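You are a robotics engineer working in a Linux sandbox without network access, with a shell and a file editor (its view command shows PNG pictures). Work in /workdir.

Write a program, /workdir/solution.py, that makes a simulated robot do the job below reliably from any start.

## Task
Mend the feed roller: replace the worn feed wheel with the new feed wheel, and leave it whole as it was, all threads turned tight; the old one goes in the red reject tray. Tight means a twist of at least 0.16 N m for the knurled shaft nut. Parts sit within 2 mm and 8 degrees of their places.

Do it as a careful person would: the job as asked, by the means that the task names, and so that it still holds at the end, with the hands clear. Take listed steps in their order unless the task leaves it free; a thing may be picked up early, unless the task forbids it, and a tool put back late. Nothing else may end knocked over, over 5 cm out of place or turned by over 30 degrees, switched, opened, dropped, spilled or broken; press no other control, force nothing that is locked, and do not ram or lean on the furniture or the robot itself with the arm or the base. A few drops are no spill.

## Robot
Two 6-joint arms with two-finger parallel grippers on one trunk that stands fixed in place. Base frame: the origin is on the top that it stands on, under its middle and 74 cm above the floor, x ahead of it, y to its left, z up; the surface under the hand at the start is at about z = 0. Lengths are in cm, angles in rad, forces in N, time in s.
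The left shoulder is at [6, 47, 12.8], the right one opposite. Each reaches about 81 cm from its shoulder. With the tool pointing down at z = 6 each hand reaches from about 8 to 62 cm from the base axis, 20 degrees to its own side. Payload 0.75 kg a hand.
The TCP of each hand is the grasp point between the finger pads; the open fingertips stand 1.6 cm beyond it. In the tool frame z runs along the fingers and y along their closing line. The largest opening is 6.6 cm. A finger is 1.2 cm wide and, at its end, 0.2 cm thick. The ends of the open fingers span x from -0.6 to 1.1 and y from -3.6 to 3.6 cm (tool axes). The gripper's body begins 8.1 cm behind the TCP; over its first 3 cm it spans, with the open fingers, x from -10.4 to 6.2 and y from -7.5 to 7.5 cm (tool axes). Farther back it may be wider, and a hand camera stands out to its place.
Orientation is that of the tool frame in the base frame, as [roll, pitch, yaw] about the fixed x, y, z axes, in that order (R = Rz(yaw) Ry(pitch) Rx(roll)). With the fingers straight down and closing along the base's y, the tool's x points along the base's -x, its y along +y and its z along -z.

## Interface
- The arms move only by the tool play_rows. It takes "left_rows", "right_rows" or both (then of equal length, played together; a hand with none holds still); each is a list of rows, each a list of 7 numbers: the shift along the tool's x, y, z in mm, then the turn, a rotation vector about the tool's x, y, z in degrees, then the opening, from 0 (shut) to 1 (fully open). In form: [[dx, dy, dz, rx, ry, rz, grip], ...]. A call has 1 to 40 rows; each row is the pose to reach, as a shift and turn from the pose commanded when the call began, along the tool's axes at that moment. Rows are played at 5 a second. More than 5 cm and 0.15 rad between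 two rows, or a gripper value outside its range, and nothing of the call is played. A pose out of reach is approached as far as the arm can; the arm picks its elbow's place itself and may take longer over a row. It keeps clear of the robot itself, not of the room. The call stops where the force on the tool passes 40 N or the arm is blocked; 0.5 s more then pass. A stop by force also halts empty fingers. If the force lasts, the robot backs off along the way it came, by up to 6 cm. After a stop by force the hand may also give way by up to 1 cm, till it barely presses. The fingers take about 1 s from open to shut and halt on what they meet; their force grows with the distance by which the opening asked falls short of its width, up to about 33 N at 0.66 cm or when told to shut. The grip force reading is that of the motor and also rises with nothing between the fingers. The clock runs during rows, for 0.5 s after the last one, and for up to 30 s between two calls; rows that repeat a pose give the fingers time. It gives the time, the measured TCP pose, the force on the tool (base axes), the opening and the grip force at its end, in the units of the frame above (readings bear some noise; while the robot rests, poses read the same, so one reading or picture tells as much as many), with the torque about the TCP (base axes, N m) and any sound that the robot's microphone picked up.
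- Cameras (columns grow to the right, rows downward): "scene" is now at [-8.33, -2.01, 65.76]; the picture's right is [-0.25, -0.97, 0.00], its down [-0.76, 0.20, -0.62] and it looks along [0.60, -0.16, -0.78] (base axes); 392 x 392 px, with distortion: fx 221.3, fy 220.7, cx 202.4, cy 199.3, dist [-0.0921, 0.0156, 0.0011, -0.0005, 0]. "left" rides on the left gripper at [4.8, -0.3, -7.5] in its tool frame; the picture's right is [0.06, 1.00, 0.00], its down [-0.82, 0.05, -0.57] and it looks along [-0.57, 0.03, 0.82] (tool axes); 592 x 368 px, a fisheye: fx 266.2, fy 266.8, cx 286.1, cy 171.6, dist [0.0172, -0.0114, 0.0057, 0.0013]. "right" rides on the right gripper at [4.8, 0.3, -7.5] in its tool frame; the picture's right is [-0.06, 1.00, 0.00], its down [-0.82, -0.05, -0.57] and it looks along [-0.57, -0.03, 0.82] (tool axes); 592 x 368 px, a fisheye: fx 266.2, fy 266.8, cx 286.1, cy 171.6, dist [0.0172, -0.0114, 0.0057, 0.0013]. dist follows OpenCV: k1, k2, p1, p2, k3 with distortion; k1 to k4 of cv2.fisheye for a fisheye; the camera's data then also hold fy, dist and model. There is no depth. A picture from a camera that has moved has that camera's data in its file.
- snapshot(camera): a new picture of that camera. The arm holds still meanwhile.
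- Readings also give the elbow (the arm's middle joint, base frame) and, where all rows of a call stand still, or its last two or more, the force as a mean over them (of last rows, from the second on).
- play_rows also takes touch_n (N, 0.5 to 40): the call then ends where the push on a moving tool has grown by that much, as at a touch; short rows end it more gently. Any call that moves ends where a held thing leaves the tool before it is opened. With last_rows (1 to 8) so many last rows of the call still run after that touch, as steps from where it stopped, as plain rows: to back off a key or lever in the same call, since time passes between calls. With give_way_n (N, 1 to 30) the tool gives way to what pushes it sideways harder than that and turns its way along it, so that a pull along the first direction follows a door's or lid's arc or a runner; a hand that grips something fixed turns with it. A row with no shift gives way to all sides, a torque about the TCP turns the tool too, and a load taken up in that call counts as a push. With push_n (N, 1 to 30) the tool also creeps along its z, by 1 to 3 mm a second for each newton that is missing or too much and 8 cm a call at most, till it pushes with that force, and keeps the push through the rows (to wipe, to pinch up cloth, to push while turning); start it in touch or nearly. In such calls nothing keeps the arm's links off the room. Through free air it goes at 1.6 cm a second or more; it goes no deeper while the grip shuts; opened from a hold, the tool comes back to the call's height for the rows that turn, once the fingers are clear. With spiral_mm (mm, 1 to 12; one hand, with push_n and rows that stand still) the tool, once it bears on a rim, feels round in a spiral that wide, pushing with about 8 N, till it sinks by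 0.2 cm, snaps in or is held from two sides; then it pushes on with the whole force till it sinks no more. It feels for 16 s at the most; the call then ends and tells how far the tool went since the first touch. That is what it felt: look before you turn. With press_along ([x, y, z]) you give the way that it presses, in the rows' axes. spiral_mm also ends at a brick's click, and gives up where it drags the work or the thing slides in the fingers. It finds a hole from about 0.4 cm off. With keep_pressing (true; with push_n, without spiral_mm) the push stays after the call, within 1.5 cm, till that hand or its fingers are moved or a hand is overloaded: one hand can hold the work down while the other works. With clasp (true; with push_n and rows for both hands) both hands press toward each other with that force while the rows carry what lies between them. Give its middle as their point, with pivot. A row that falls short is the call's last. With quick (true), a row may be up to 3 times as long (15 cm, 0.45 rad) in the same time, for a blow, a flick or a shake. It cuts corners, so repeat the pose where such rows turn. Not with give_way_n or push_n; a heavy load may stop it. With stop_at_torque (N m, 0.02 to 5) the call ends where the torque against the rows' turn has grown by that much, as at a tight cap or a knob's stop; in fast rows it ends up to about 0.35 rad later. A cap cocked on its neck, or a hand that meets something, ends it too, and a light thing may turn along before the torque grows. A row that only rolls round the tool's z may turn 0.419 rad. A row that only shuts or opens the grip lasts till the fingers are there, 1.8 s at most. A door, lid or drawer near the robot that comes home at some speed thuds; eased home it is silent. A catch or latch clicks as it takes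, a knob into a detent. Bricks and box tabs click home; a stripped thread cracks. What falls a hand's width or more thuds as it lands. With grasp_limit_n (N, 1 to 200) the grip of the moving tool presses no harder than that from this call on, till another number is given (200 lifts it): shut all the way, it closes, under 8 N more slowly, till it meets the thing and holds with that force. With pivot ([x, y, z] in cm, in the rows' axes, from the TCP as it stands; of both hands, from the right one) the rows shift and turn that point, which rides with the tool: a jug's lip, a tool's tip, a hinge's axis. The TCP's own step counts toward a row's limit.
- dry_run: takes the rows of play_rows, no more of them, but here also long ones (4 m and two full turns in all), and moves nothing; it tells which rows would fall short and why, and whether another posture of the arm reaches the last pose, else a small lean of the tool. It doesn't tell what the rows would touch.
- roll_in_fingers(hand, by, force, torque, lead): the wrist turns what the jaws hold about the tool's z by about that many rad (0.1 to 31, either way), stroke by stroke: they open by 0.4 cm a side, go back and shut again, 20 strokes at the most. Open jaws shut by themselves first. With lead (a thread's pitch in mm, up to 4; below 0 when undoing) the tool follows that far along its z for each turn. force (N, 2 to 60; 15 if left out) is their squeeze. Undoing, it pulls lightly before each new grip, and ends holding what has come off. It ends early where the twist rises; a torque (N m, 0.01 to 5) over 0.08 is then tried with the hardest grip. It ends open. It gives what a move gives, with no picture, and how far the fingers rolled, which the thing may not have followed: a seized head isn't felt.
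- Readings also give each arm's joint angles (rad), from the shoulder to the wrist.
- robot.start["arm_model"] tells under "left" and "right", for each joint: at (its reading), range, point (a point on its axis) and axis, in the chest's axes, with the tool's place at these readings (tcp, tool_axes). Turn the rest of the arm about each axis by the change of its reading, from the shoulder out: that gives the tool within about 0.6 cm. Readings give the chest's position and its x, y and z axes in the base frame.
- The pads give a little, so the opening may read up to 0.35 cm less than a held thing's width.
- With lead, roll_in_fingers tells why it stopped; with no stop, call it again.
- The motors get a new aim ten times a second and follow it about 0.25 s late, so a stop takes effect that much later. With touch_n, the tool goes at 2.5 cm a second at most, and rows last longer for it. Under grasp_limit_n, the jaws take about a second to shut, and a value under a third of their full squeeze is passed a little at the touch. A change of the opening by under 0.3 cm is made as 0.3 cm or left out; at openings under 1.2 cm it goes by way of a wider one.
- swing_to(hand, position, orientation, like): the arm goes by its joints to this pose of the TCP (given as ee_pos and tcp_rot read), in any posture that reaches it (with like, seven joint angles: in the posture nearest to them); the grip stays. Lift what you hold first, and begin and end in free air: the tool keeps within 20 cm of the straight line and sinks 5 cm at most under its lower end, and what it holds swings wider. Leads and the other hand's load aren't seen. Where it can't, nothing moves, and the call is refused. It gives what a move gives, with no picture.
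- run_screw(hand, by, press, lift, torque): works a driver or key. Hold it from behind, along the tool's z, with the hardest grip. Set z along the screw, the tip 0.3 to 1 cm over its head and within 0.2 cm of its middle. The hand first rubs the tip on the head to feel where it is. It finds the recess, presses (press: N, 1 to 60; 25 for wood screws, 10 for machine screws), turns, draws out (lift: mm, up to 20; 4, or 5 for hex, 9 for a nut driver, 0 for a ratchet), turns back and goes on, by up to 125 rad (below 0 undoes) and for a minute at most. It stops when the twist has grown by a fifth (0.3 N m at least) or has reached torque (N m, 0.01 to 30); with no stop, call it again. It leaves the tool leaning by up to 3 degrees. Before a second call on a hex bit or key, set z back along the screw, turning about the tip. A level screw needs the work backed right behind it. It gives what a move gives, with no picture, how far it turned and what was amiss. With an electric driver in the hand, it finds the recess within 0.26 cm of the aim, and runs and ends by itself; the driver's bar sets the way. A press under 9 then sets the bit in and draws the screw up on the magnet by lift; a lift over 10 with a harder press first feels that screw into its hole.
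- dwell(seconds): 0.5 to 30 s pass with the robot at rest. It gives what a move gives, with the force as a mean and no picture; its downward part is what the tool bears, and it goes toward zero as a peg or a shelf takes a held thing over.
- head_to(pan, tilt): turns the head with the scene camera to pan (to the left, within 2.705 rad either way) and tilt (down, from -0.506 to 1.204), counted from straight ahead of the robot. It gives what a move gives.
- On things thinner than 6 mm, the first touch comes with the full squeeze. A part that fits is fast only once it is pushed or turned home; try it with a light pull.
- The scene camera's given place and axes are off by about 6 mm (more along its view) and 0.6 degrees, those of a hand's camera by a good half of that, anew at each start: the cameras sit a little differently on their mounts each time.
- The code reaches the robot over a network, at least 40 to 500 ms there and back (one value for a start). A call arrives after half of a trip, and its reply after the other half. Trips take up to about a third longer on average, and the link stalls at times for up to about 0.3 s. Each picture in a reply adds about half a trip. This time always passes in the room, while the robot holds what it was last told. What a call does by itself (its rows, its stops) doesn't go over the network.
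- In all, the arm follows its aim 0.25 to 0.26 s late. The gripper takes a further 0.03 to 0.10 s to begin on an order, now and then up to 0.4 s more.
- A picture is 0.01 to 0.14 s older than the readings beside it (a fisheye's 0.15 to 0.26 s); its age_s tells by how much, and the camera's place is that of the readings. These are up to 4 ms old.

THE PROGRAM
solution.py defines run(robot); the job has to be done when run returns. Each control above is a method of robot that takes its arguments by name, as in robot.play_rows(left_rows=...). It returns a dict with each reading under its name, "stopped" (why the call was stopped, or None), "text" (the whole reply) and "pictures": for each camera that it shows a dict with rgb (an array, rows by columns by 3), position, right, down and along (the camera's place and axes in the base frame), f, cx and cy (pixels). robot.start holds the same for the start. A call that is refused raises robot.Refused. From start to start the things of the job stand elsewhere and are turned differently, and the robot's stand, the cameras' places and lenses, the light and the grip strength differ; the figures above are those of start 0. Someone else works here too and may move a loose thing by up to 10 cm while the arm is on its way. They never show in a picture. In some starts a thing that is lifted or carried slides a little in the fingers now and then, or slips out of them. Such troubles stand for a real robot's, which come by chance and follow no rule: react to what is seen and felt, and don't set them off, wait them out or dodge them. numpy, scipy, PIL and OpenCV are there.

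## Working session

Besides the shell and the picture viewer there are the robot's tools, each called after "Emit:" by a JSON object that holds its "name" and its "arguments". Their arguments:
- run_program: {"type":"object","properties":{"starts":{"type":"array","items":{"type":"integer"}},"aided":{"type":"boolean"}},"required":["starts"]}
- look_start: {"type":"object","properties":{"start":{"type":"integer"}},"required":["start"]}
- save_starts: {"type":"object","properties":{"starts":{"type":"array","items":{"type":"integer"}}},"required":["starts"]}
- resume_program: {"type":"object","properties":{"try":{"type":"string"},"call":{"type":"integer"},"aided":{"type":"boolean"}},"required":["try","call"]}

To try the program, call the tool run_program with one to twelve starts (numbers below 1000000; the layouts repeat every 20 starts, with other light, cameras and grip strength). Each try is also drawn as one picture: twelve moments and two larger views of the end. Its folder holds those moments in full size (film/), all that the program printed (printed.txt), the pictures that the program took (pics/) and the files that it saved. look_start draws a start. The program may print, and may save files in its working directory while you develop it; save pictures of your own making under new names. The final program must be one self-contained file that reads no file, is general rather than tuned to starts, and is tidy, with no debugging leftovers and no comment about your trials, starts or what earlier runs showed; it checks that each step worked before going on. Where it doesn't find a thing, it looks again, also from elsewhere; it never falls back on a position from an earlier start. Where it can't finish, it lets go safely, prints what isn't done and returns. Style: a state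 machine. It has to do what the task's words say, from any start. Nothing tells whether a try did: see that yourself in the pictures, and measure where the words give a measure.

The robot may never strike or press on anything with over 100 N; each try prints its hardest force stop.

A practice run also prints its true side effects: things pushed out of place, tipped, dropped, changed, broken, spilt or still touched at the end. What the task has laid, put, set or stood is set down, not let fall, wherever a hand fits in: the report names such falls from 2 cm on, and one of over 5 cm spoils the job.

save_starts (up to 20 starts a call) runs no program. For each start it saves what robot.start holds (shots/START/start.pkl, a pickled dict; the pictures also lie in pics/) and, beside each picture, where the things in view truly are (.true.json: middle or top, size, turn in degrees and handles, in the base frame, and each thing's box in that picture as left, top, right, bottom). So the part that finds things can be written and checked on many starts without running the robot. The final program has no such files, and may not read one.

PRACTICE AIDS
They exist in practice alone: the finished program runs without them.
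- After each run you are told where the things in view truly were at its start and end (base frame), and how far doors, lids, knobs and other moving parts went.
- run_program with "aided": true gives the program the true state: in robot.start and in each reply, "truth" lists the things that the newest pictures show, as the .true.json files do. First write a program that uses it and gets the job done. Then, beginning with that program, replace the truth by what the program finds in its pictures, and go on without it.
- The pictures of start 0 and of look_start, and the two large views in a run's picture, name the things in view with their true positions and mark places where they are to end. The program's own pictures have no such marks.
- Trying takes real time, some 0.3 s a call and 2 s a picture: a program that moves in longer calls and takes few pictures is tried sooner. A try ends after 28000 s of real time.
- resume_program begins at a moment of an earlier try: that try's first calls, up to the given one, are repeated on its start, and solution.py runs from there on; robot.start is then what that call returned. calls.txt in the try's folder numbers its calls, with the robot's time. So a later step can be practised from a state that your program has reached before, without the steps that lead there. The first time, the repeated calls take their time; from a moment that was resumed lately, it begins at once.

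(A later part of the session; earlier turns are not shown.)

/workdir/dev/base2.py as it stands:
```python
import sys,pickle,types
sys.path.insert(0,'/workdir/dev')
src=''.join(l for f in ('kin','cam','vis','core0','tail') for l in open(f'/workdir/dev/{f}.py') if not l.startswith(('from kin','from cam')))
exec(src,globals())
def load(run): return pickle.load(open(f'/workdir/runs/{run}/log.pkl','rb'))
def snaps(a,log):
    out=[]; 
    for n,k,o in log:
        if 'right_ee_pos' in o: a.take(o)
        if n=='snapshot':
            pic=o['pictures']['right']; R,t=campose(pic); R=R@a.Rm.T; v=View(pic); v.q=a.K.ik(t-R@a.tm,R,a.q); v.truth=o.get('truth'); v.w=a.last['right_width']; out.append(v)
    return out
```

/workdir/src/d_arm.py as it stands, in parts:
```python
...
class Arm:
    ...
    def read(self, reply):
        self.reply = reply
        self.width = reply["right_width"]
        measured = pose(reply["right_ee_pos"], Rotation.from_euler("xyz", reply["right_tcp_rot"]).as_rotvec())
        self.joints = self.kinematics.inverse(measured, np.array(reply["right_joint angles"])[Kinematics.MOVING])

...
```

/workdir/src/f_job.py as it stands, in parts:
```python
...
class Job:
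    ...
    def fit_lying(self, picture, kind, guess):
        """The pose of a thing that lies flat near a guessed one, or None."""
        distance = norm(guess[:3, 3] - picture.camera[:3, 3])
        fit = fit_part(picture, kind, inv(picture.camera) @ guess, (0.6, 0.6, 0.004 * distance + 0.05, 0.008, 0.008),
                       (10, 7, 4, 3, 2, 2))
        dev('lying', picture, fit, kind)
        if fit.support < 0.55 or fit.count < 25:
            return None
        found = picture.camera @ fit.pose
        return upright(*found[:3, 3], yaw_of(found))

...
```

```bash
cd /workdir; cat dev/z_dev.py dev/mk.sh dev/lab.py dev/lg.py
```

```text
# ================= development harness (not part of the final program)
import pickle as _pk, sys as _s, types as _t, time as _time, traceback as _tb
np.set_printoptions(precision=2, suppress=True, linewidth=200)
_J = {}
def _truth(job, kind, near):
    T = _J.get('truth') or []
    key = {'nut': 'shaft nut', 'worn feed wheel': 'worn', 'reject tray': 'reject tray'}.get(kind.name, kind.name)
    c = [t for t in T if key in t['name'] and 'centre' in t and (kind is WORN_WHEEL or 'worn' not in t['name'])]
    if not c or 'base' not in _J: return ''
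    rel = inv(job.roller) @ near
    t = min(c, key=lambda t: norm(np.array(t['centre']) - _J['base'] - rel[:3, 3]))
    return f"err {rel[:3,3] - (np.array(t['centre']) - _J['base'])} yawerr {math.degrees(wrap(yaw_of(rel) - rad(t['yaw'] + 90), kind.period)) if kind.period else 0:.1f} ttilt {t['tilt']}"
def dev(tag, *a):
    job = _J['job']; arm = job.arm; r = arm.reply; n = _J['n']
    if tag == 'sight':
        p, f, g = a; _J['dbg'].append((n, tag, p.debug if hasattr(p, 'debug') else None)); print(n, tag, f'{f.support:.2f} {f.count}', 'tip', apply(inv(g) @ f.pose, (0, 0, 18)) - (0, 0, 18))
    elif tag in ('lying', 'hold'):
        p, f, k = a; W = p.camera @ f.pose; rel = inv(job.roller) @ W; _J['dbg'].append((n, tag, p.debug if hasattr(p, 'debug') else None))
        print(n, tag, k.name, f'{f.support:.2f} {f.count}', rel[:3, 3], f'yaw {math.degrees(yaw_of(rel)):.1f}', 'tilt', np.degrees(rel[:2, 2]), ('H ' + str((arm.mount @ f.pose)[:3, 3])) if tag == 'hold' else '', _truth(job, k, W))
    else:
        s = ''
        if job.hold is not None:
            W = arm.tool @ job.hold; rel = inv(job.roller) @ W
            s = f"part {rel[:3,3]} yaw {math.degrees(yaw_of(rel)):.1f} F {r['right_wrist_force']} Mz {r['right_moment'][2]} w {r['right_width']} {"STOP" if r["stopped"] else ""} {r.get('sound','')} " + _truth(job, job.part.kind, W)
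        print(n, tag, *[x[:3, 3] if isinstance(x, np.ndarray) and x.shape == (4, 4) else x for x in a], s)
class _Rec:
    def __init__(s, robot): s._r = robot; s.start = robot.start; s.Refused = robot.Refused
    def __getattr__(s, name):
        def f(**k):
            o = getattr(s._r, name)(**k); _J['n'] += 1
            if 'truth' in o: _J['truth'] = o['truth']
            job = _J.get('job'); ex = {}
            if job is not None: ex = dict(state=job.state.name, part=job.part and job.part.kind.name, hold=job.hold, zeros=job.arm.zeros.copy(), mount=job.arm.mount, roller=job.roller, goal=job.arm.goal.copy(), command=job.arm.command.copy(), width=job.arm.width, joints=job.arm.joints.copy())
            _J['log'].append((_J['n'], name, k, {x: y for x, y in o.items() if x != 'text' or o.get('stopped')}, ex)); return o
        return f
class _Pick(_pk.Pickler):
    def persistent_id(s, o):
        if isinstance(o, Kind): return [k for k, v in globals().items() if v is o][0]
        if isinstance(o, _Rec): return 'robot'
        if isinstance(o, (State, Where)): return f'{type(o).__name__}.{o.name}'
class _Unpick(_pk.Unpickler):
    def persistent_load(s, i): return _J['rec'] if i == 'robot' else eval(i)
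def run(robot):
    rec = _Rec(robot); _J.update(n=0, log=[], dbg=[], rec=rec, truth=robot.start.get('truth')); _J.pop('job', None); _J.pop('base', None); t0 = _time.time()
    if RESUME:
        job, _J['n'], b = _Unpick(open(f'/workdir/runs/{RESUME[0]}/ck_{RESUME[1]}.pkl', 'rb')).load()
        if b is not None: _J['base'] = b
    else:
        job = Job(rec)
    _J['job'] = job; inner = Job.step
    if not RESUME: _J['log'].append((0, 'start', {}, robot.start, {}))
    def step(self):
        if 'base' not in _J:
            for t in _J.get('truth') or []:
                if 'shaft nut' in t['name'] and 'centre' in t: _J['base'] = np.r_[t['centre'][:2], 0]
        with open(f"ck_{_J['n']}.pkl", 'wb') as f:
            if not self.pictures: _Pick(f).dump((self, _J['n'], _J.get('base')))
        print(f"== {_J['n']} {self.state.name} {self.part.kind.name if self.part else ''} t={self.arm.reply['time']} real={_time.time() - t0:.0f}")
        if self.state.name == 'SURVEY': print('   cal', self.calibration.values.round(3).tolist())
        if STOP and STOP(self): return State.DONE
        return inner(self)
    Job.step = step
    try:
        (EXPERIMENT or Job.run)(job)
    except Exception:
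        print(_tb.format_exc()[-900:])
    finally:
        Job.step = inner
        _pk.dump((_J['log'], _J['dbg']), open('log.pkl', 'wb')); cv2.imwrite('bench.png', np.uint8(255 - 9 * job.bench.heights))
RESUME = None; STOP = None; EXPERIMENT = None
_m = _t.ModuleType('sol'); _m.__dict__.update(globals()); _s.modules['sol'] = _m
for _v in list(globals().values()):
    if isinstance(_v, type) and _v.__module__ == __name__: _v.__module__ = 'sol'
#!/bin/bash
# mk.sh [extra python lines or file]
cd /workdir; cat src/[a-y]_*.py dev/z_dev.py > solution.py
if [ -f "$1" ]; then cat "$1" >> solution.py; else echo "$1" >> solution.py; fi
python3 -c "import ast;ast.parse(open('solution.py').read())"
import pickle,glob,sys,time
for f in sorted(glob.glob('/workdir/src/[a-y]_*.py')): exec(compile(open(f).read(),f,'exec'),globals())
np.set_printoptions(precision=3,suppress=True,linewidth=200)
OLD={}; OLD['__name__']='__main__'; exec(open('/workdir/dev/base2.py').read(),OLD)
def T4(R,t): T=np.eye(4); T[:3,:3]=R; T[:3,3]=t; return T
def oldviews(run,ck):
    a=OLD['resume'](None,'014_start0',250); V=OLD['snaps'](a,OLD['load'](run)); out=[]
    for v in V:
        p=Picture(v.pic); p.cam=T4(*a.cam(v.q)); tp,tR=a.pose(v.q); p.tool=T4(tR,tp); p.width=v.w; p.truth=v.truth; out.append(p)
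    return a,out
def show(p,box=None,S=3,dbg=True):
    img=(255*(p.rgb/255)**0.7).astype(np.uint8); img=cv2.resize(img,None,fx=S,fy=S,interpolation=cv2.INTER_CUBIC)
    P=lambda q: tuple(np.round(((q+0.5)*S-0.5)*16).astype(int))
    if dbg and hasattr(p,'debug'):
        for px,n,d,f,c in zip(*p.debug):
            cv2.circle(img,P(px),16,(0,255,0) if c else (255,0,255) if f else (255,0,0),-1,cv2.LINE_AA,4)
            if f and not c: cv2.line(img,P(px),P(px+d*n),(255,0,255),1,cv2.LINE_AA,4)
    cs,_=cv2.findContours(cv2.resize((p.hidden>0.5).astype(np.uint8),None,fx=S,fy=S),cv2.RETR_LIST,cv2.CHAIN_APPROX_NONE); cv2.drawContours(img,cs,-1,(0,200,255),1)
    if box is not None: img=img[int(box[1]*S):int(box[3]*S),int(box[0]*S):int(box[2]*S)]
    return img
def sheet(ims,n,out='/tmp/a.png'):
    h=max(i.shape[0] for i in ims); w=max(i.shape[1] for i in ims); M=np.zeros((h*((len(ims)+n-1)//n),w*n,3),np.uint8)
    for k,i in enumerate(ims): M[k//n*h:k//n*h+i.shape[0],k%n*w:k%n*w+i.shape[1]]=i
    cv2.imwrite(out,M[...,::-1])
def rectify(p,T,z,half=3,S=80):
    g=np.arange(-half,half,1/S)+0.5/S; P=np.stack([*np.meshgrid(g,g,indexing='ij'),np.full((len(g),len(g)),z)],-1)
    im=cv2.remap(p.rgb,p.project(apply(T,P)).astype('f'),None,cv2.INTER_CUBIC); return (255*(np.clip(im,0,255)/255)**0.7).astype(np.uint8)
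def dev(*a): pass
class _R: pass
def start_of(s):
    r=_R(); r.start=pickle.load(open(f'/workdir/shots/{s%20}/start.pkl','rb')); return r
def pictures(run,want=lambda n,ex:True):
    L,D=pickle.load(open(f'/workdir/runs/{run}/log.pkl','rb')); r=start_of(int(run.split('start')[1])); job=Job(r); arm=job.arm; out=[]
    if L[0][1]=='start': r.start=L[0][3]; job=Job(r); arm=job.arm
    for n,name,k,o,ex in L:
        if name=='snapshot' and want(n,ex):
            arm.zeros,arm.mount,arm.width,arm.joints=ex['zeros'],ex['mount'],ex['width'],ex['joints']; p=arm.picture_from(o['pictures']['right']); p.n=n; p.ex=ex; p.truth=o.get('truth'); out.append(p)
    return job,out
import sys,pickle
L,D=pickle.load(open(f'/workdir/runs/{sys.argv[1]}/log.pkl','rb')); a,b=int(sys.argv[2]),int(sys.argv[3]); key=sys.argv[4] if len(sys.argv)>4 else None
for n,name,k,o,ex in L:
    if a<=n<=b:
        tr=[(t['centre'],t['yaw'],t['tilt']) for t in o.get('truth',[]) if key and key in t['name'] and 'centre' in t]
        print(n,name,len(k.get('right_rows',[])),{x:y for x,y in k.items() if x not in('right_rows','camera','seconds')},o.get('time'),o.get('right_ee_pos'),o.get('right_wrist_force'),o.get('right_moment'),o.get('right_width'),o.get('right_finger_force'),(o.get('stopped') or '')[:200],{x:y for x,y in o.items() if not x.startswith(('left','right','chest','head','time','text','truth','pictures','stopped'))} or '',tr or '')
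```

```bash
cd /workdir; python3 - <<'E'
import re
s=open('src/f_job.py').read()
s=s.replace("""        if fit.support < 0.55 or fit.count < 25:
            return None""","""        if fit.support < 0.45 or fit.count < 18:
            return None""")
open('src/f_job.py','w').write(s)
E
dev/mk.sh ""; ls runs
```

```text
002_start0
003_start1
004_start0
004_start12
004_start5
005_start0
006_start0
007_start0
008_start0
009_start0
010_start0
011_start0
012_start0
013_start0
014_start0
015_start0
016_start0
016_start1
017_start0
017_start20
017_start40
017_start60
018_start0
019_start0
020_start0
```

Emit:
{"name": "run_program", "arguments": {"starts": [21,22,23,24,25,26,27,28,29,30,31,33], "aided": true}}

```text
start 21: the program ran to its end; ended at 774 s after 370 calls; force stops 0; side effects: none; picture: runs/021_start21/film.png
truly, at the start (base frame, cm): feed wheel middle [39.6, -14.5, 5.6], turned -90.0 degrees; wheel spacer middle [39.6, -14.5, 7.6], turned -90.0 degrees; feed wheel middle [29.0, -17.7, 1.2], turned 5.0 degrees; wheel spacer middle [39.6, -14.5, 11.6], turned -90.0 degrees; feed wheel middle [39.6, -14.5, 13.6], turned -90.0 degrees; chain sprocket middle [39.6, -14.5, 16.8], turned -90.0 degrees; knurled shaft nut middle [39.6, -14.5, 18.3], turned -90.0 degrees; worn feed wheel middle [39.6, -14.5, 9.6], turned -90.0 degrees; red reject tray top [50.6, -0.5, 0.4], turned -90.0 degrees; rail thumb nut middle [28.6, 41.5, 2.7], turned -90.0 degrees; terminal rail middle [34.1, 39.0, 3.1], turned -90.0 degrees; rail thumb nut middle [28.6, 36.5, 2.7], turned -90.0 degrees; housing end plate middle [40.6, 39.0, 3.4], turned -90.0 degrees; cable grommet middle [23.9, 34.0, 2.7], turned -90.0 degrees; housing parts board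 middle [35.1, 39.0, 1.3], turned -90.0 degrees; housing end plate middle [46.1, 39.0, 3.4], turned -90.0 degrees
truly, at the end (base frame, cm): feed wheel middle [39.6, -14.5, 5.6], turned -90.0 degrees; wheel spacer middle [39.6, -14.5, 7.6], turned -90.0 degrees; feed wheel middle [39.6, -14.5, 9.6], turned -150.0 degrees; wheel spacer middle [39.7, -14.5, 11.6], turned -75.0 degrees; feed wheel middle [39.6, -14.5, 13.6], turned -91.0 degrees; chain sprocket middle [39.6, -14.5, 16.8], turned -91.0 degrees; knurled shaft nut middle [39.6, -14.5, 18.3], turned 66.0 degrees; worn feed wheel middle [50.6, -0.9, 1.6], turned -69.0 degrees; red reject tray top [50.6, -0.5, 0.4], turned -90.0 degrees; reject tray middle [50.6, -0.5, 1.5], turned -90.0 degrees; rail thumb nut middle [28.6, 41.5, 2.7], turned -90.0 degrees; terminal rail middle [34.1, 39.0, 3.1], turned -90.0 degrees; rail thumb nut middle [28.6, 36.5, 2.7], turned -90.0 degrees; housing end plate middle [40.6, 39.0, 3.4], turned -90.0 degrees; cable grommet middle [23.9, 34.0, 2.7], turned -90.0 degrees; housing parts board middle [35.1, 39.0, 1.3], turned -90.0 degrees
truly, parts that move: housing front flange turns from 0 (shut) to 110 (open) degrees: -0 at the start, -0 to -0 on the way, -0 at the end; housing rear flange turns from 0 (shut) to 110 (open) degrees: -0 at the start, -0 to -0 on the way, -0 at the end
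 0.04  0.03 19.47] yaw -73.6 F [4.9, 5.7, 1.7] Mz 0.02 w 2.82   err [-0.06  0.03 -0.03] yawerr 0.0 ttilt 1
326 press part [-0.02  0.02 19.02] yaw -73.1 F [2.8, 4.2, 1.2] Mz 0.01 w 2.82   err [-0.02  0.02 -0.08] yawerr 0.0 ttilt 0
327 turned 1 part [-0.02  0.02 18.97] yaw -130.2 F [-5.9, -5.6, 0.3] Mz 0.04 w 2.82   err [-0.02  0.02 -0.03] yawerr 0.0 ttilt 0
328 turned 2 part [-0.04  0.01 18.94] yaw 172.7 F [-5.9, -4.9, 1.0] Mz 0.01 w 2.82   err [-0.04  0.01 -0.06] yawerr 0.0 ttilt 0
329 turned 3 part [-0.04  0.03 18.95] yaw 115.3 F [2.9, 3.6, -0.9] Mz 0.02 w 2.82   err [-0.04  0.03 -0.05] yawerr 0.0 ttilt 0
330 turned 4 part [-0.05  0.05 18.92] yaw 57.6 F [4.2, 5.9, 3.0] Mz 0.05 w 2.82   err [-0.05  0.05 -0.08] yawerr 0.0 ttilt 0
331 turned 5 part [-0.04  0.06 18.9 ] yaw 0.7 F [4.3, 3.1, -3.3] Mz 0.07 w 2.82   err [-0.04  0.06 -0.  ] yawerr 0.0 ttilt 0
332 pull [-0.01 -0.02 -0.02] part [-0.06  0.02 18.88] yaw 0.5 F [-5.6, -4.5, -6.4] Mz 0.01 w 2.82   err [-0.06  0.02 -0.02] yawerr 0.0 ttilt 0
338 stroke 0 None part [-0.    0.03 18.88] yaw 74.1 F [-4.3, -4.3, 0.3] Mz 0.01 w 2.9   err [-0.    0.03  0.08] yawerr 0.0 ttilt 0
343 stroke 1 None part [-0.01  0.06 18.77] yaw 74.3 F [2.1, 3.4, -5.9] Mz 0.06 w 2.82   err [-0.01  0.06  0.07] yawerr 0.0 ttilt 0
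349 stroke 2 None part [-0.03  0.03 18.62] yaw 74.2 F [4.5, 4.0, -3.0] Mz 0.04 w 2.9   err [-0.03  0.03  0.02] yawerr 0.0 ttilt 0
354 stroke 3 None part [-0.02  0.05 18.52] yaw 74.4 F [-2.7, -2.4, -0.1] Mz 0.06 w 2.82   err [-0.02  0.05  0.02] yawerr 0.0 ttilt 0
359 stroke 4 None part [-0.    0.05 18.38] yaw 74.4 F [6.0, 6.9, -3.6] Mz 0.05 w 2.9   err [-0.    0.05  0.08] yawerr 0.0 ttilt 0
364 stroke 5 stopped in row 13 (right hand): the torque grew by the amount asked; the commanded pose is now the measured one part [-0.06 -0.01 18.35] yaw -125.2 F [2.4, 2.4, 5.8] Mz -0.2 w 2.82 STOP  err [-0.06 -0.01  0.05] yawerr 0.0 ttilt 0
365 tighten -0.3154754353221682 part [-0.07 -0.01 18.35] yaw -125.9 F [-1.3, -1.0, -3.6] Mz 0.22 w 2.82   err [-0.07 -0.01  0.05] yawerr 0.0 ttilt 0
366 tighten -0.2566642892389039 part [-0.06 -0.01 18.35] yaw -129.2 F [0.1, -0.7, -1.6] Mz 0.28 w 2.82   err [-0.06 -0.01  0.05] yawerr 0.0 ttilt 0
367 tighten -0.19940051275643023 part [-0.07 -0.02 18.35] yaw -132.6 F [-0.3, -0.2, -1.2] Mz 0.29 w 2.82   err [-0.07 -0.02  0.05] yawerr 0.0 ttilt 0
368 tighten -0.1362092496142888 part [-0.07 -0.01 18.35] yaw -136.2 F [0.3, -1.3, -1.1] Mz 0.31 w 2.82   err [-0.07 -0.01  0.05] yawerr 0.0 ttilt 0

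start 22: the program ran to its end; ended at 659 s after 371 calls; force stops 0; side effects: none; picture: runs/021_start22/film.png
truly, at the start (base frame, cm): feed wheel middle [34.6, -19.5, 5.6], turned -90.0 degrees; wheel spacer middle [34.6, -19.5, 7.6], turned -90.0 degrees; feed wheel middle [33.3, -31.4, 1.2], turned -47.0 degrees; wheel spacer middle [34.6, -19.5, 11.6], turned -90.0 degrees; feed wheel middle [34.6, -19.5, 13.6], turned -90.0 degrees; ball bearing middle [34.6, -19.5, 15.4], turned -90.0 degrees; chain sprocket middle [34.6, -19.5, 16.8], turned -90.0 degrees; knurled shaft nut middle [34.6, -19.5, 18.3], turned -90.0 degrees; worn feed wheel middle [34.6, -19.5, 9.6], turned -90.0 degrees; red reject tray top [45.6, -5.5, 0.4], turned -90.0 degrees; housing end plate middle [35.6, 34.0, 3.4], turned -90.0 degrees; rail thumb nut middle [23.6, 36.5, 2.7], turned -90.0 degrees; terminal rail middle [29.1, 34.0, 3.1], turned -90.0 degrees; housing end plate middle [41.1, 34.0, 3.4], turned -90.0 degrees; rail thumb nut middle [23.6, 31.5, 2.7], turned -90.0 degrees; housing parts board middle [30.1, 34.0, 1.3], turned -90.0 degrees
truly, at the end (base frame, cm): feed wheel middle [34.6, -19.5, 5.6], turned -90.0 degrees; wheel spacer middle [34.6, -19.5, 7.6], turned -90.0 degrees; feed wheel middle [34.6, -19.5, 9.6], turned 30.0 degrees; wheel spacer middle [34.6, -19.4, 11.6], turned -78.0 degrees; feed wheel middle [34.6, -19.5, 13.6], turned -90.0 degrees; ball bearing middle [34.6, -19.5, 15.4], turned -77.0 degrees; chain sprocket middle [34.6, -19.5, 16.8], turned -92.0 degrees; knurled shaft nut middle [34.6, -19.5, 18.3], turned 129.0 degrees; worn feed wheel middle [46.4, -5.2, 1.6], turned -107.0 degrees; red reject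 tray top [45.6, -5.5, 0.4], turned -90.0 degrees; reject tray middle [45.6, -5.5, 1.5], turned -90.0 degrees; housing end plate middle [35.6, 34.0, 3.4], turned -90.0 degrees; rail thumb nut middle [23.6, 36.5, 2.7], turned -90.0 degrees; terminal rail middle [29.1, 34.0, 3.1], turned -90.0 degrees; housing end plate middle [41.1, 34.0, 3.4], turned -90.0 degrees; feed roller leaflet middle [59.5, -39.6, 13.3], turned -87.0 degrees
truly, parts that move: housing front flange turns from 0 (shut) to 110 (open) degrees: -0 at the start, -0 to -0 on the way, -0 at the end; housing rear flange turns from 0 (shut) to 110 (open) degrees: -0 at the start, -0 to -0 on the way, -0 at the end
 -0.03 19.42] yaw 125.5 F [0.8, 0.4, -1.5] Mz 0.02 w 2.82   err [ 0.03 -0.13  0.02] yawerr 0.0 ttilt 4
326 press part [ 0.11 -0.07 19.06] yaw 125.4 F [4.0, 0.5, 6.3] Mz 0.03 w 2.82   err [ 0.11 -0.07 -0.04] yawerr 0.0 ttilt 0
327 turned 1 part [ 0.08 -0.09 19.03] yaw 68.4 F [-2.9, -4.3, 2.4] Mz 0.02 w 2.82   err [ 0.08 -0.09  0.03] yawerr 0.0 ttilt 0
328 turned 2 part [ 0.03 -0.1  19.  ] yaw 11.4 F [-4.3, -3.5, 1.1] Mz 0.03 w 2.82   err [ 0.03 -0.1  -0.  ] yawerr 0.0 ttilt 0
329 turned 3 part [ 0.02 -0.06 18.97] yaw -46.2 F [-3.4, -2.6, 2.0] Mz 0.02 w 2.82   err [ 0.02 -0.06 -0.03] yawerr 0.0 ttilt 0
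330 turned 4 part [ 0.05 -0.04 18.95] yaw -103.8 F [2.8, 2.6, -1.3] Mz 0.04 w 2.82   err [ 0.05 -0.04 -0.05] yawerr 0.0 ttilt 0
331 turned 5 part [ 0.09 -0.03 18.93] yaw -160.8 F [5.2, 2.8, 2.0] Mz -0.01 w 2.82   err [ 0.09 -0.03  0.03] yawerr 0.0 ttilt 0
332 pull [-0.01 -0.03  0.05] part [ 0.08 -0.06 18.98] yaw -161.2 F [3.6, 2.5, -22.5] Mz 0.0 w 2.84   err [ 0.08 -0.06  0.08] yawerr 0.0 ttilt 0
339 stroke 0 None part [-0.01 -0.11 18.87] yaw 74.1 F [-1.2, -3.8, 0.2] Mz 0.06 w 2.9   err [-0.01 -0.11  0.07] yawerr 0.0 ttilt 0
344 stroke 1 None part [ 0.01 -0.12 18.77] yaw 74.1 F [4.3, 2.7, 2.0] Mz 0.08 w 2.82   err [ 0.01 -0.12  0.07] yawerr 0.0 ttilt 0
349 stroke 2 None part [-0.02 -0.17 18.65] yaw 74.2 F [-4.6, -3.5, -0.5] Mz 0.03 w 2.9   err [-0.02 -0.17  0.05] yawerr 0.0 ttilt 0
355 stroke 3 None part [-0.02 -0.11 18.49] yaw 73.6 F [8.1, 3.3, -6.9] Mz 0.05 w 2.82   err [-0.02 -0.11 -0.01] yawerr 0.0 ttilt 0
360 stroke 4 None part [ 0.01 -0.12 18.38] yaw 74.3 F [-4.2, -3.3, 0.3] Mz 0.03 w 2.9   err [ 0.01 -0.12  0.08] yawerr 0.0 ttilt 0
365 stroke 5 stopped in row 13 (right hand): the torque grew by the amount asked; the commanded pose is now the measured one part [ 0.13 -0.09 18.34] yaw -122.8 F [-0.8, -1.3, 1.4] Mz -0.21 w 2.82 STOP  err [ 0.13 -0.09  0.04] yawerr 0.0 ttilt 0
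366 tighten -0.40140560996199953 part [ 0.13 -0.09 18.34] yaw -123.5 F [1.3, 0.9, 0.0] Mz 0.25 w 2.82   err [ 0.13 -0.09  0.04] yawerr 0.0 ttilt 0
367 tighten -0.341015176721503 part [ 0.13 -0.09 18.34] yaw -126.9 F [-0.6, -1.5, 0.1] Mz 0.25 w 2.82   err [ 0.13 -0.09  0.04] yawerr 0.0 ttilt 0
368 tighten -0.2797882623263171 part [ 0.13 -0.09 18.34] yaw -130.4 F [-0.4, -1.8, 0.4] Mz 0.29 w 2.82   err [ 0.13 -0.09  0.04] yawerr 0.0 ttilt 0
369 tighten -0.22070580442103638 part [ 0.13 -0.1  18.34] yaw -133.8 F [-0.6, -0.4, 0.4] Mz 0.33 w 2.82   err [ 0.13 -0.1   0.04] yawerr 0.0 ttilt 0

start 23: the program ran to its end; ended at 777 s after 354 calls; force stops 0; side effects: none; picture: runs/021_start23/film.png
truly, at the start (base frame, cm): feed wheel middle [39.6, -14.5, 5.6], turned -90.0 degrees; wheel spacer middle [39.6, -14.5, 7.6], turned -90.0 degrees; feed wheel middle [49.0, -21.0, 1.2], turned 57.0 degrees; wheel spacer middle [39.6, -14.5, 11.6], turned -90.0 degrees; feed wheel middle [39.6, -14.5, 13.6], turned -90.0 degrees; chain sprocket middle [39.6, -14.5, 16.8], turned -90.0 degrees; knurled shaft nut middle [39.6, -14.5, 18.3], turned -90.0 degrees; worn feed wheel middle [39.6, -14.5, 9.6], turned -90.0 degrees; red reject tray top [50.6, -0.5, 0.4], turned -90.0 degrees; rail thumb nut middle [28.6, 41.5, 2.7], turned -90.0 degrees; terminal rail middle [34.1, 39.0, 3.1], turned -90.0 degrees; rail thumb nut middle [28.6, 36.5, 2.7], turned -90.0 degrees; housing end plate middle [40.6, 39.0, 3.4], turned -90.0 degrees; cable grommet middle [23.9, 34.0, 2.7], turned -90.0 degrees; housing parts board middle [35.1, 39.0, 1.3], turned -90.0 degrees; housing end plate middle [46.1, 39.0, 3.4], turned -90.0 degrees
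truly, at the end (base frame, cm): feed wheel middle [39.6, -14.5, 5.6], turned -90.0 degrees; wheel spacer middle [39.6, -14.5, 7.6], turned -90.0 degrees; feed wheel middle [39.6, -14.5, 9.6], turned -30.0 degrees; wheel spacer middle [39.6, -14.5, 11.6], turned -76.0 degrees; feed wheel middle [39.6, -14.5, 13.6], turned -90.0 degrees; chain sprocket middle [39.6, -14.5, 16.8], turned -93.0 degrees; knurled shaft nut middle [39.6, -14.5, 18.3], turned 58.0 degrees; worn feed wheel middle [49.1, 1.3, 1.6], turned -44.0 degrees; red reject tray top [50.2, -0.3, 0.4], turned -90.0 degrees; reject tray middle [50.2, -0.3, 1.5], turned -90.0 degrees; rail thumb nut middle [28.6, 41.5, 2.7], turned -90.0 degrees; terminal rail middle [34.1, 39.0, 3.1], turned -90.0 degrees; housing end plate middle [40.6, 39.0, 3.4], turned -90.0 degrees; rail thumb nut middle [28.6, 36.5, 2.7], turned -90.0 degrees; housing parts board middle [35.1, 39.0, 1.3], turned -90.0 degrees; cable grommet middle [23.9, 34.0, 2.7], turned -90.0 degrees
truly, parts that move: housing front flange turns from 0 (shut) to 110 (open) degrees: -0 at the start, -0 to -0 on the way, -0 at the end; housing rear flange turns from 0 (shut) to 110 (open) degrees: -0 at the start, -0 to -0 on the way, -0 at the end
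[-2.2, -4.4, 0.1] Mz 0.03 w 2.9   err [ 0.03 -0.02 -0.04] yawerr 0.0 ttilt 0
305 turned 2 part [ 0.07  0.01 18.95] yaw 172.5 F [-2.6, -2.9, 0.3] Mz 0.05 w 2.9   err [ 0.07  0.01 -0.05] yawerr 0.0 ttilt 0
306 turned 3 part [ 0.12 -0.05 18.93] yaw 115.1 F [7.8, 7.9, 2.7] Mz 0.02 w 2.9   err [ 0.12 -0.05 -0.07] yawerr 0.0 ttilt 0
307 turned 4 part [ 0.1  -0.07 18.89] yaw 57.6 F [5.1, 5.3, 0.0] Mz 0.02 w 2.91   err [ 0.1  -0.07 -0.11] yawerr 0.0 ttilt 0
308 turned 5 part [ 0.05 -0.1  18.87] yaw 0.3 F [5.5, 4.3, -1.9] Mz 0.03 w 2.91   err [ 0.05 -0.1  -0.03] yawerr 0.0 ttilt 0
309 pull [ 0.01  0.   -0.  ] part [ 0.05 -0.11 18.86] yaw 0.2 F [-4.2, -5.0, -5.3] Mz -0.04 w 2.9   err [ 0.05 -0.11 -0.04] yawerr 0.0 ttilt 0
316 stroke 0 None part [ 0.   -0.11 18.87] yaw 73.7 F [-4.8, -5.0, -0.2] Mz 0.06 w 2.82   err [ 0.   -0.11  0.07] yawerr 0.0 ttilt 0
321 stroke 1 None part [-0.01 -0.13 18.76] yaw 74.1 F [4.1, 2.8, 0.1] Mz 0.03 w 2.9   err [-0.01 -0.13  0.06] yawerr 0.0 ttilt 0
326 stroke 2 None part [-0.03 -0.11 18.6 ] yaw 74.2 F [-2.2, -4.4, 0.8] Mz 0.01 w 2.82   err [-0.03 -0.11  0.  ] yawerr 0.0 ttilt 0
331 stroke 3 None part [ 0.01 -0.08 18.53] yaw 74.1 F [1.1, -0.7, -8.0] Mz 0.07 w 2.9   err [ 0.01 -0.08  0.03] yawerr 0.0 ttilt 0
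341 stroke 4 None part [-0.02 -0.09 18.4 ] yaw 73.9 F [-1.8, -0.5, 0.8] Mz 0.02 w 2.82   err [-0.02 -0.09  0.1 ] yawerr 0.0 ttilt 0
346 stroke 5 stopped in row 13 (right hand): the torque grew by the amount asked; the commanded pose is now the measured one part [ 0.12 -0.07 18.37] yaw -123.6 F [-1.7, -1.9, 0.6] Mz -0.19 w 2.9 STOP  err [ 0.12 -0.07  0.07] yawerr 0.0 ttilt 0
347 tighten -0.3099466019654659 part [ 0.12 -0.07 18.37] yaw -124.6 F [2.1, 1.2, 2.9] Mz 0.24 w 2.9   err [ 0.12 -0.07  0.07] yawerr 0.0 ttilt 0
348 tighten -0.25402898671661517 part [ 0.13 -0.08 18.36] yaw -127.8 F [1.6, 1.0, 3.5] Mz 0.26 w 2.9   err [ 0.13 -0.08  0.06] yawerr 0.0 ttilt 0
349 tighten -0.19243328557508707 part [ 0.13 -0.09 18.36] yaw -131.3 F [1.4, 0.6, 1.2] Mz 0.28 w 2.9   err [ 0.13 -0.09  0.06] yawerr 0.0 ttilt 0
350 tighten -0.1300668743404807 part [ 0.13 -0.09 18.36] yaw -134.9 F [2.6, 0.5, 1.6] Mz 0.25 w 2.9   err [ 0.13 -0.09  0.06] yawerr 0.0 ttilt 0
351 tighten -0.0667267502195467 part [ 0.12 -0.09 18.36] yaw -138.5 F [1.2, 0.2, 2.0] Mz 0.15 w 2.89   err [ 0.12 -0.09  0.06] yawerr 0.0 ttilt 0
352 tighten -0.007596921545115855 part [ 0.11 -0.1  18.35] yaw -141.9 F [0.1, 1.5, 0.7] Mz 0.15 w 2.83   err [ 0.11 -0.1   0.05] yawerr 0.0 ttilt 0

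start 24: the program ran to its end; ended at 718 s after 366 calls; force stops 0; side effects: none; picture: runs/021_start24/film.png
truly, at the start (base frame, cm): feed wheel middle [39.6, -14.5, 5.6], turned -90.0 degrees; wheel spacer middle [39.6, -14.5, 7.6], turned -90.0 degrees; feed wheel middle [48.7, -19.9, 1.2], turned -42.0 degrees; wheel spacer middle [39.6, -14.5, 11.6], turned -90.0 degrees; feed wheel middle [39.6, -14.5, 13.6], turned -90.0 degrees; ball bearing middle [39.6, -14.5, 15.4], turned -90.0 degrees; chain sprocket middle [39.6, -14.5, 16.8], turned -90.0 degrees; knurled shaft nut middle [39.6, -14.5, 18.3], turned -90.0 degrees; worn feed wheel middle [39.6, -14.5, 9.6], turned -90.0 degrees; red reject tray top [50.6, -0.5, 0.4], turned -90.0 degrees; rail thumb nut middle [28.6, 41.5, 2.7], turned -90.0 degrees; terminal rail middle [34.1, 39.0, 3.1], turned -90.0 degrees; rail thumb nut middle [28.6, 36.5, 2.7], turned -90.0 degrees; housing end plate middle [40.6, 39.0, 3.4], turned -90.0 degrees; cable grommet middle [23.9, 34.0, 2.7], turned -90.0 degrees; housing parts board middle [35.1, 39.0, 1.3], turned -90.0 degrees
truly, at the end (base frame, cm): feed wheel middle [39.6, -14.5, 5.6], turned -90.0 degrees; wheel spacer middle [39.6, -14.5, 7.6], turned -90.0 degrees; feed wheel middle [39.6, -14.5, 9.6], turned -90.0 degrees; wheel spacer middle [39.6, -14.5, 11.6], turned -73.0 degrees; feed wheel middle [39.6, -14.5, 13.6], turned -90.0 degrees; ball bearing middle [39.6, -14.5, 15.4], turned 89.0 degrees; chain sprocket middle [39.6, -14.5, 16.8], turned -92.0 degrees; knurled shaft nut middle [39.6, -14.5, 18.3], turned 92.0 degrees; worn feed wheel middle [51.0, -0.2, 1.6], turned -86.0 degrees; red reject tray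 top [50.7, -0.5, 0.4], turned -90.0 degrees; reject tray middle [50.7, -0.5, 1.5], turned -90.0 degrees; rail thumb nut middle [28.6, 41.5, 2.7], turned -90.0 degrees; terminal rail middle [34.1, 39.0, 3.1], turned -90.0 degrees; rail thumb nut middle [28.6, 36.5, 2.7], turned -90.0 degrees; housing end plate middle [40.6, 39.0, 3.4], turned -90.0 degrees; cable grommet middle [23.9, 34.0, 2.7], turned -90.0 degrees
truly, parts that move: housing front flange turns from 0 (shut) to 110 (open) degrees: -0 at the start, -0 to -0 on the way, -0 at the end; housing rear flange turns from 0 (shut) to 110 (open) degrees: -0 at the start, -0 to -0 on the way, -0 at the end
.7 real=624
319 hold nut 0.76 31 [-0.09 -0.02 20.58] yaw -58.5 tilt [ 0.21 -0.04] H [-0.17 -0.01  1.18] err [ 0.01  0.08 -0.02] yawerr 0.0 ttilt 0
320 over part [-0.03 -0.04 19.51] yaw -58.6 F [5.3, 6.3, 2.2] Mz -0.05 w 2.87   err [-0.03  0.06 -0.09] yawerr 0.0 ttilt 0
321 press part [-0.06  0.01 19.02] yaw -58.1 F [5.8, 7.6, 4.4] Mz -0.06 w 2.87   err [-0.06  0.01 -0.08] yawerr 0.0 ttilt 0
322 turned 1 part [-0.01  0.04 18.97] yaw -115.2 F [-0.1, -0.8, 1.3] Mz -0.01 w 2.84   err [-0.01  0.04 -0.03] yawerr 0.0 ttilt 0
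323 turned 2 part [ 0.01  0.08 18.95] yaw -172.7 F [-3.7, -3.6, 0.2] Mz 0.05 w 2.84   err [ 0.01  0.08 -0.05] yawerr 0.0 ttilt 0
324 turned 3 part [ 0.03  0.05 18.94] yaw 130.3 F [-1.8, -3.3, 0.1] Mz 0.0 w 2.84   err [ 0.03  0.05 -0.06] yawerr 0.0 ttilt 0
325 turned 4 part [ 0.03  0.05 18.9 ] yaw 72.9 F [-0.1, 0.8, 7.0] Mz 0.01 w 2.84   err [ 0.03  0.05 -0.1 ] yawerr 0.0 ttilt 0
326 turned 5 part [ 0.02  0.03 18.88] yaw 15.6 F [4.4, 5.2, 6.1] Mz 0.04 w 2.84   err [ 0.02  0.03 -0.02] yawerr 0.0 ttilt 0
327 pull [ 0.01 -0.    0.01] part [ 0.03  0.03 18.89] yaw 15.3 F [-3.8, -2.9, -6.1] Mz 0.0 w 2.84   err [ 0.03  0.03 -0.01] yawerr 0.0 ttilt 0
333 stroke 0 None part [ 0.06  0.05 18.86] yaw 74.1 F [-2.7, -3.0, -0.4] Mz 0.06 w 2.9   err [0.06 0.05 0.06] yawerr 0.0 ttilt 0
338 stroke 1 None part [ 0.08  0.09 18.75] yaw 74.2 F [6.1, 6.5, 0.0] Mz 0.03 w 2.84   err [0.08 0.09 0.05] yawerr 0.0 ttilt 0
343 stroke 2 None part [ 0.05  0.01 18.62] yaw 74.5 F [-0.5, -1.6, 5.3] Mz 0.04 w 2.9   err [0.05 0.01 0.02] yawerr 0.0 ttilt 0
348 stroke 3 None part [ 0.05  0.02 18.54] yaw 74.0 F [4.2, 5.6, 0.2] Mz 0.04 w 2.81   err [0.05 0.02 0.04] yawerr 0.0 ttilt 0
356 stroke 4 None part [ 0.07  0.02 18.37] yaw 74.1 F [-1.3, -1.3, -8.0] Mz 0.03 w 2.9   err [0.07 0.02 0.07] yawerr 0.0 ttilt 0
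361 stroke 5 stopped in row 14 (right hand): the torque grew by the amount asked; the commanded pose is now the measured one part [-0.04  0.03 18.34] yaw -133.9 F [-0.9, 0.5, 4.7] Mz -0.23 w 2.81 STOP  err [-0.04  0.03  0.04] yawerr 0.0 ttilt 0
362 tighten -0.24045128280434833 part [-0.04  0.03 18.34] yaw -134.3 F [2.8, 2.0, 4.1] Mz 0.27 w 2.81   err [-0.04  0.03  0.04] yawerr 0.0 ttilt 0
363 tighten -0.18271090958827108 part [-0.03  0.02 18.34] yaw -137.6 F [2.5, 1.3, 3.6] Mz 0.27 w 2.81   err [-0.03  0.02  0.04] yawerr 0.0 ttilt 0
364 tighten -0.12596775126464718 part [-0.04  0.03 18.34] yaw -140.9 F [2.5, 2.1, 3.7] Mz 0.34 w 2.81   err [-0.04  0.03  0.04] yawerr 0.0 ttilt 0

start 25: the program ran to its end; ended at 462 s after 204 calls; force stops 0; side effects: none; picture: runs/021_start25/film.png
truly, at the start (base frame, cm): feed wheel middle [39.6, -14.5, 5.6], turned -90.0 degrees; wheel spacer middle [39.6, -14.5, 7.6], turned -90.0 degrees; feed wheel middle [28.1, -10.8, 1.2], turned 155.0 degrees; wheel spacer middle [39.6, -14.5, 11.6], turned -90.0 degrees; feed wheel middle [39.6, -14.5, 13.6], turned -90.0 degrees; ball bearing middle [39.6, -14.5, 15.4], turned -90.0 degrees; chain sprocket middle [39.6, -14.5, 16.8], turned -90.0 degrees; knurled shaft nut middle [39.6, -14.5, 18.3], turned -90.0 degrees; worn feed wheel middle [39.6, -14.5, 9.6], turned -90.0 degrees; red reject tray top [50.6, -0.5, 0.4], turned -90.0 degrees; rail thumb nut middle [28.6, 41.5, 2.7], turned -90.0 degrees; terminal rail middle [34.1, 39.0, 3.1], turned -90.0 degrees; housing end plate middle [40.6, 39.0, 3.4], turned -90.0 degrees; rail thumb nut middle [28.6, 36.5, 2.7], turned -90.0 degrees; cable grommet middle [23.9, 34.0, 2.7], turned -90.0 degrees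; housing parts board middle [35.1, 39.0, 1.3], turned -90.0 degrees
truly, at the end (base frame, cm): feed wheel middle [39.6, -14.5, 5.6], turned -90.0 degrees; wheel spacer middle [39.6, -14.5, 7.6], turned -90.0 degrees; feed wheel middle [39.6, -14.5, 9.6], turned 90.0 degrees; wheel spacer middle [40.6, -40.3, 0.8], turned -16.0 degrees; feed wheel middle [20.9, -15.8, 1.2], turned -29.0 degrees; ball bearing middle [28.5, -29.2, 0.6], turned -56.0 degrees; chain sprocket middle [28.5, -20.3, 0.8], turned 16.0 degrees; knurled shaft nut middle [36.0, -26.0, 0.7], turned -106.0 degrees; worn feed wheel middle [50.6, 2.6, 1.6], turned -45.0 degrees; feed roller leaflet middle [60.7, -37.3, 13.3], turned -95.0 degrees; reject tray middle [50.7, -0.4, 1.5], turned -90.0 degrees; rail thumb nut middle [28.6, 41.5, 2.7], turned -90.0 degrees; terminal rail middle [34.1, 39.0, 3.1], turned -90.0 degrees; housing end plate middle [40.6, 39.0, 3.4], turned -90.0 degrees; rail thumb nut middle [28.6, 36.5, 2.7], turned -90.0 degrees; cable grommet middle [23.9, 34.0, 2.7], turned -90.0 degrees
truly, parts that move: housing rear flange turns from 0 (shut) to 110 (open) degrees: -0 at the start, -0 to -0 on the way, -0 at the end; housing front flange turns from 0 (shut) to 110 (open) degrees: -0 at the start, -0 to -0 on the way, -0 at the end
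ttilt 20
175 lying worn feed wheel 1.00 28 [10.91 17.13  1.59] yaw 0.6 tilt [-0.02  0.04]  err [-0.09  0.03 -0.01] yawerr 0.0 ttilt 0
175 lying worn feed wheel 0.27 7 [ 1.28 24.48  1.61] yaw 0.6 tilt [-0.  0.]  err [-9.72  7.38  0.01] yawerr 0.0 ttilt 0
175 tray [array([[ 1.  ,  0.  ,  0.  , 50.83],
       [-0.  ,  1.  ,  0.  ,  2.28],
       [ 0.  ,  0.  ,  1.  ,  1.59],
       [ 0.  ,  0.  ,  0.  ,  1.  ]])] 
== 175 CHOOSE worn feed wheel t=400.8 real=461
== 175 FETCH feed wheel t=400.8 real=461
175 plan feed wheel (np.float64(1.9345501530502127), np.float64(1.2807272539099213), np.float64(0.0)) 
179 lying feed wheel 0.92 73 [-11.51   3.58   1.12] yaw 4.6 tilt [-0.05  0.07]  err [-0.01 -0.12 -0.08] yawerr -0.4 ttilt 0
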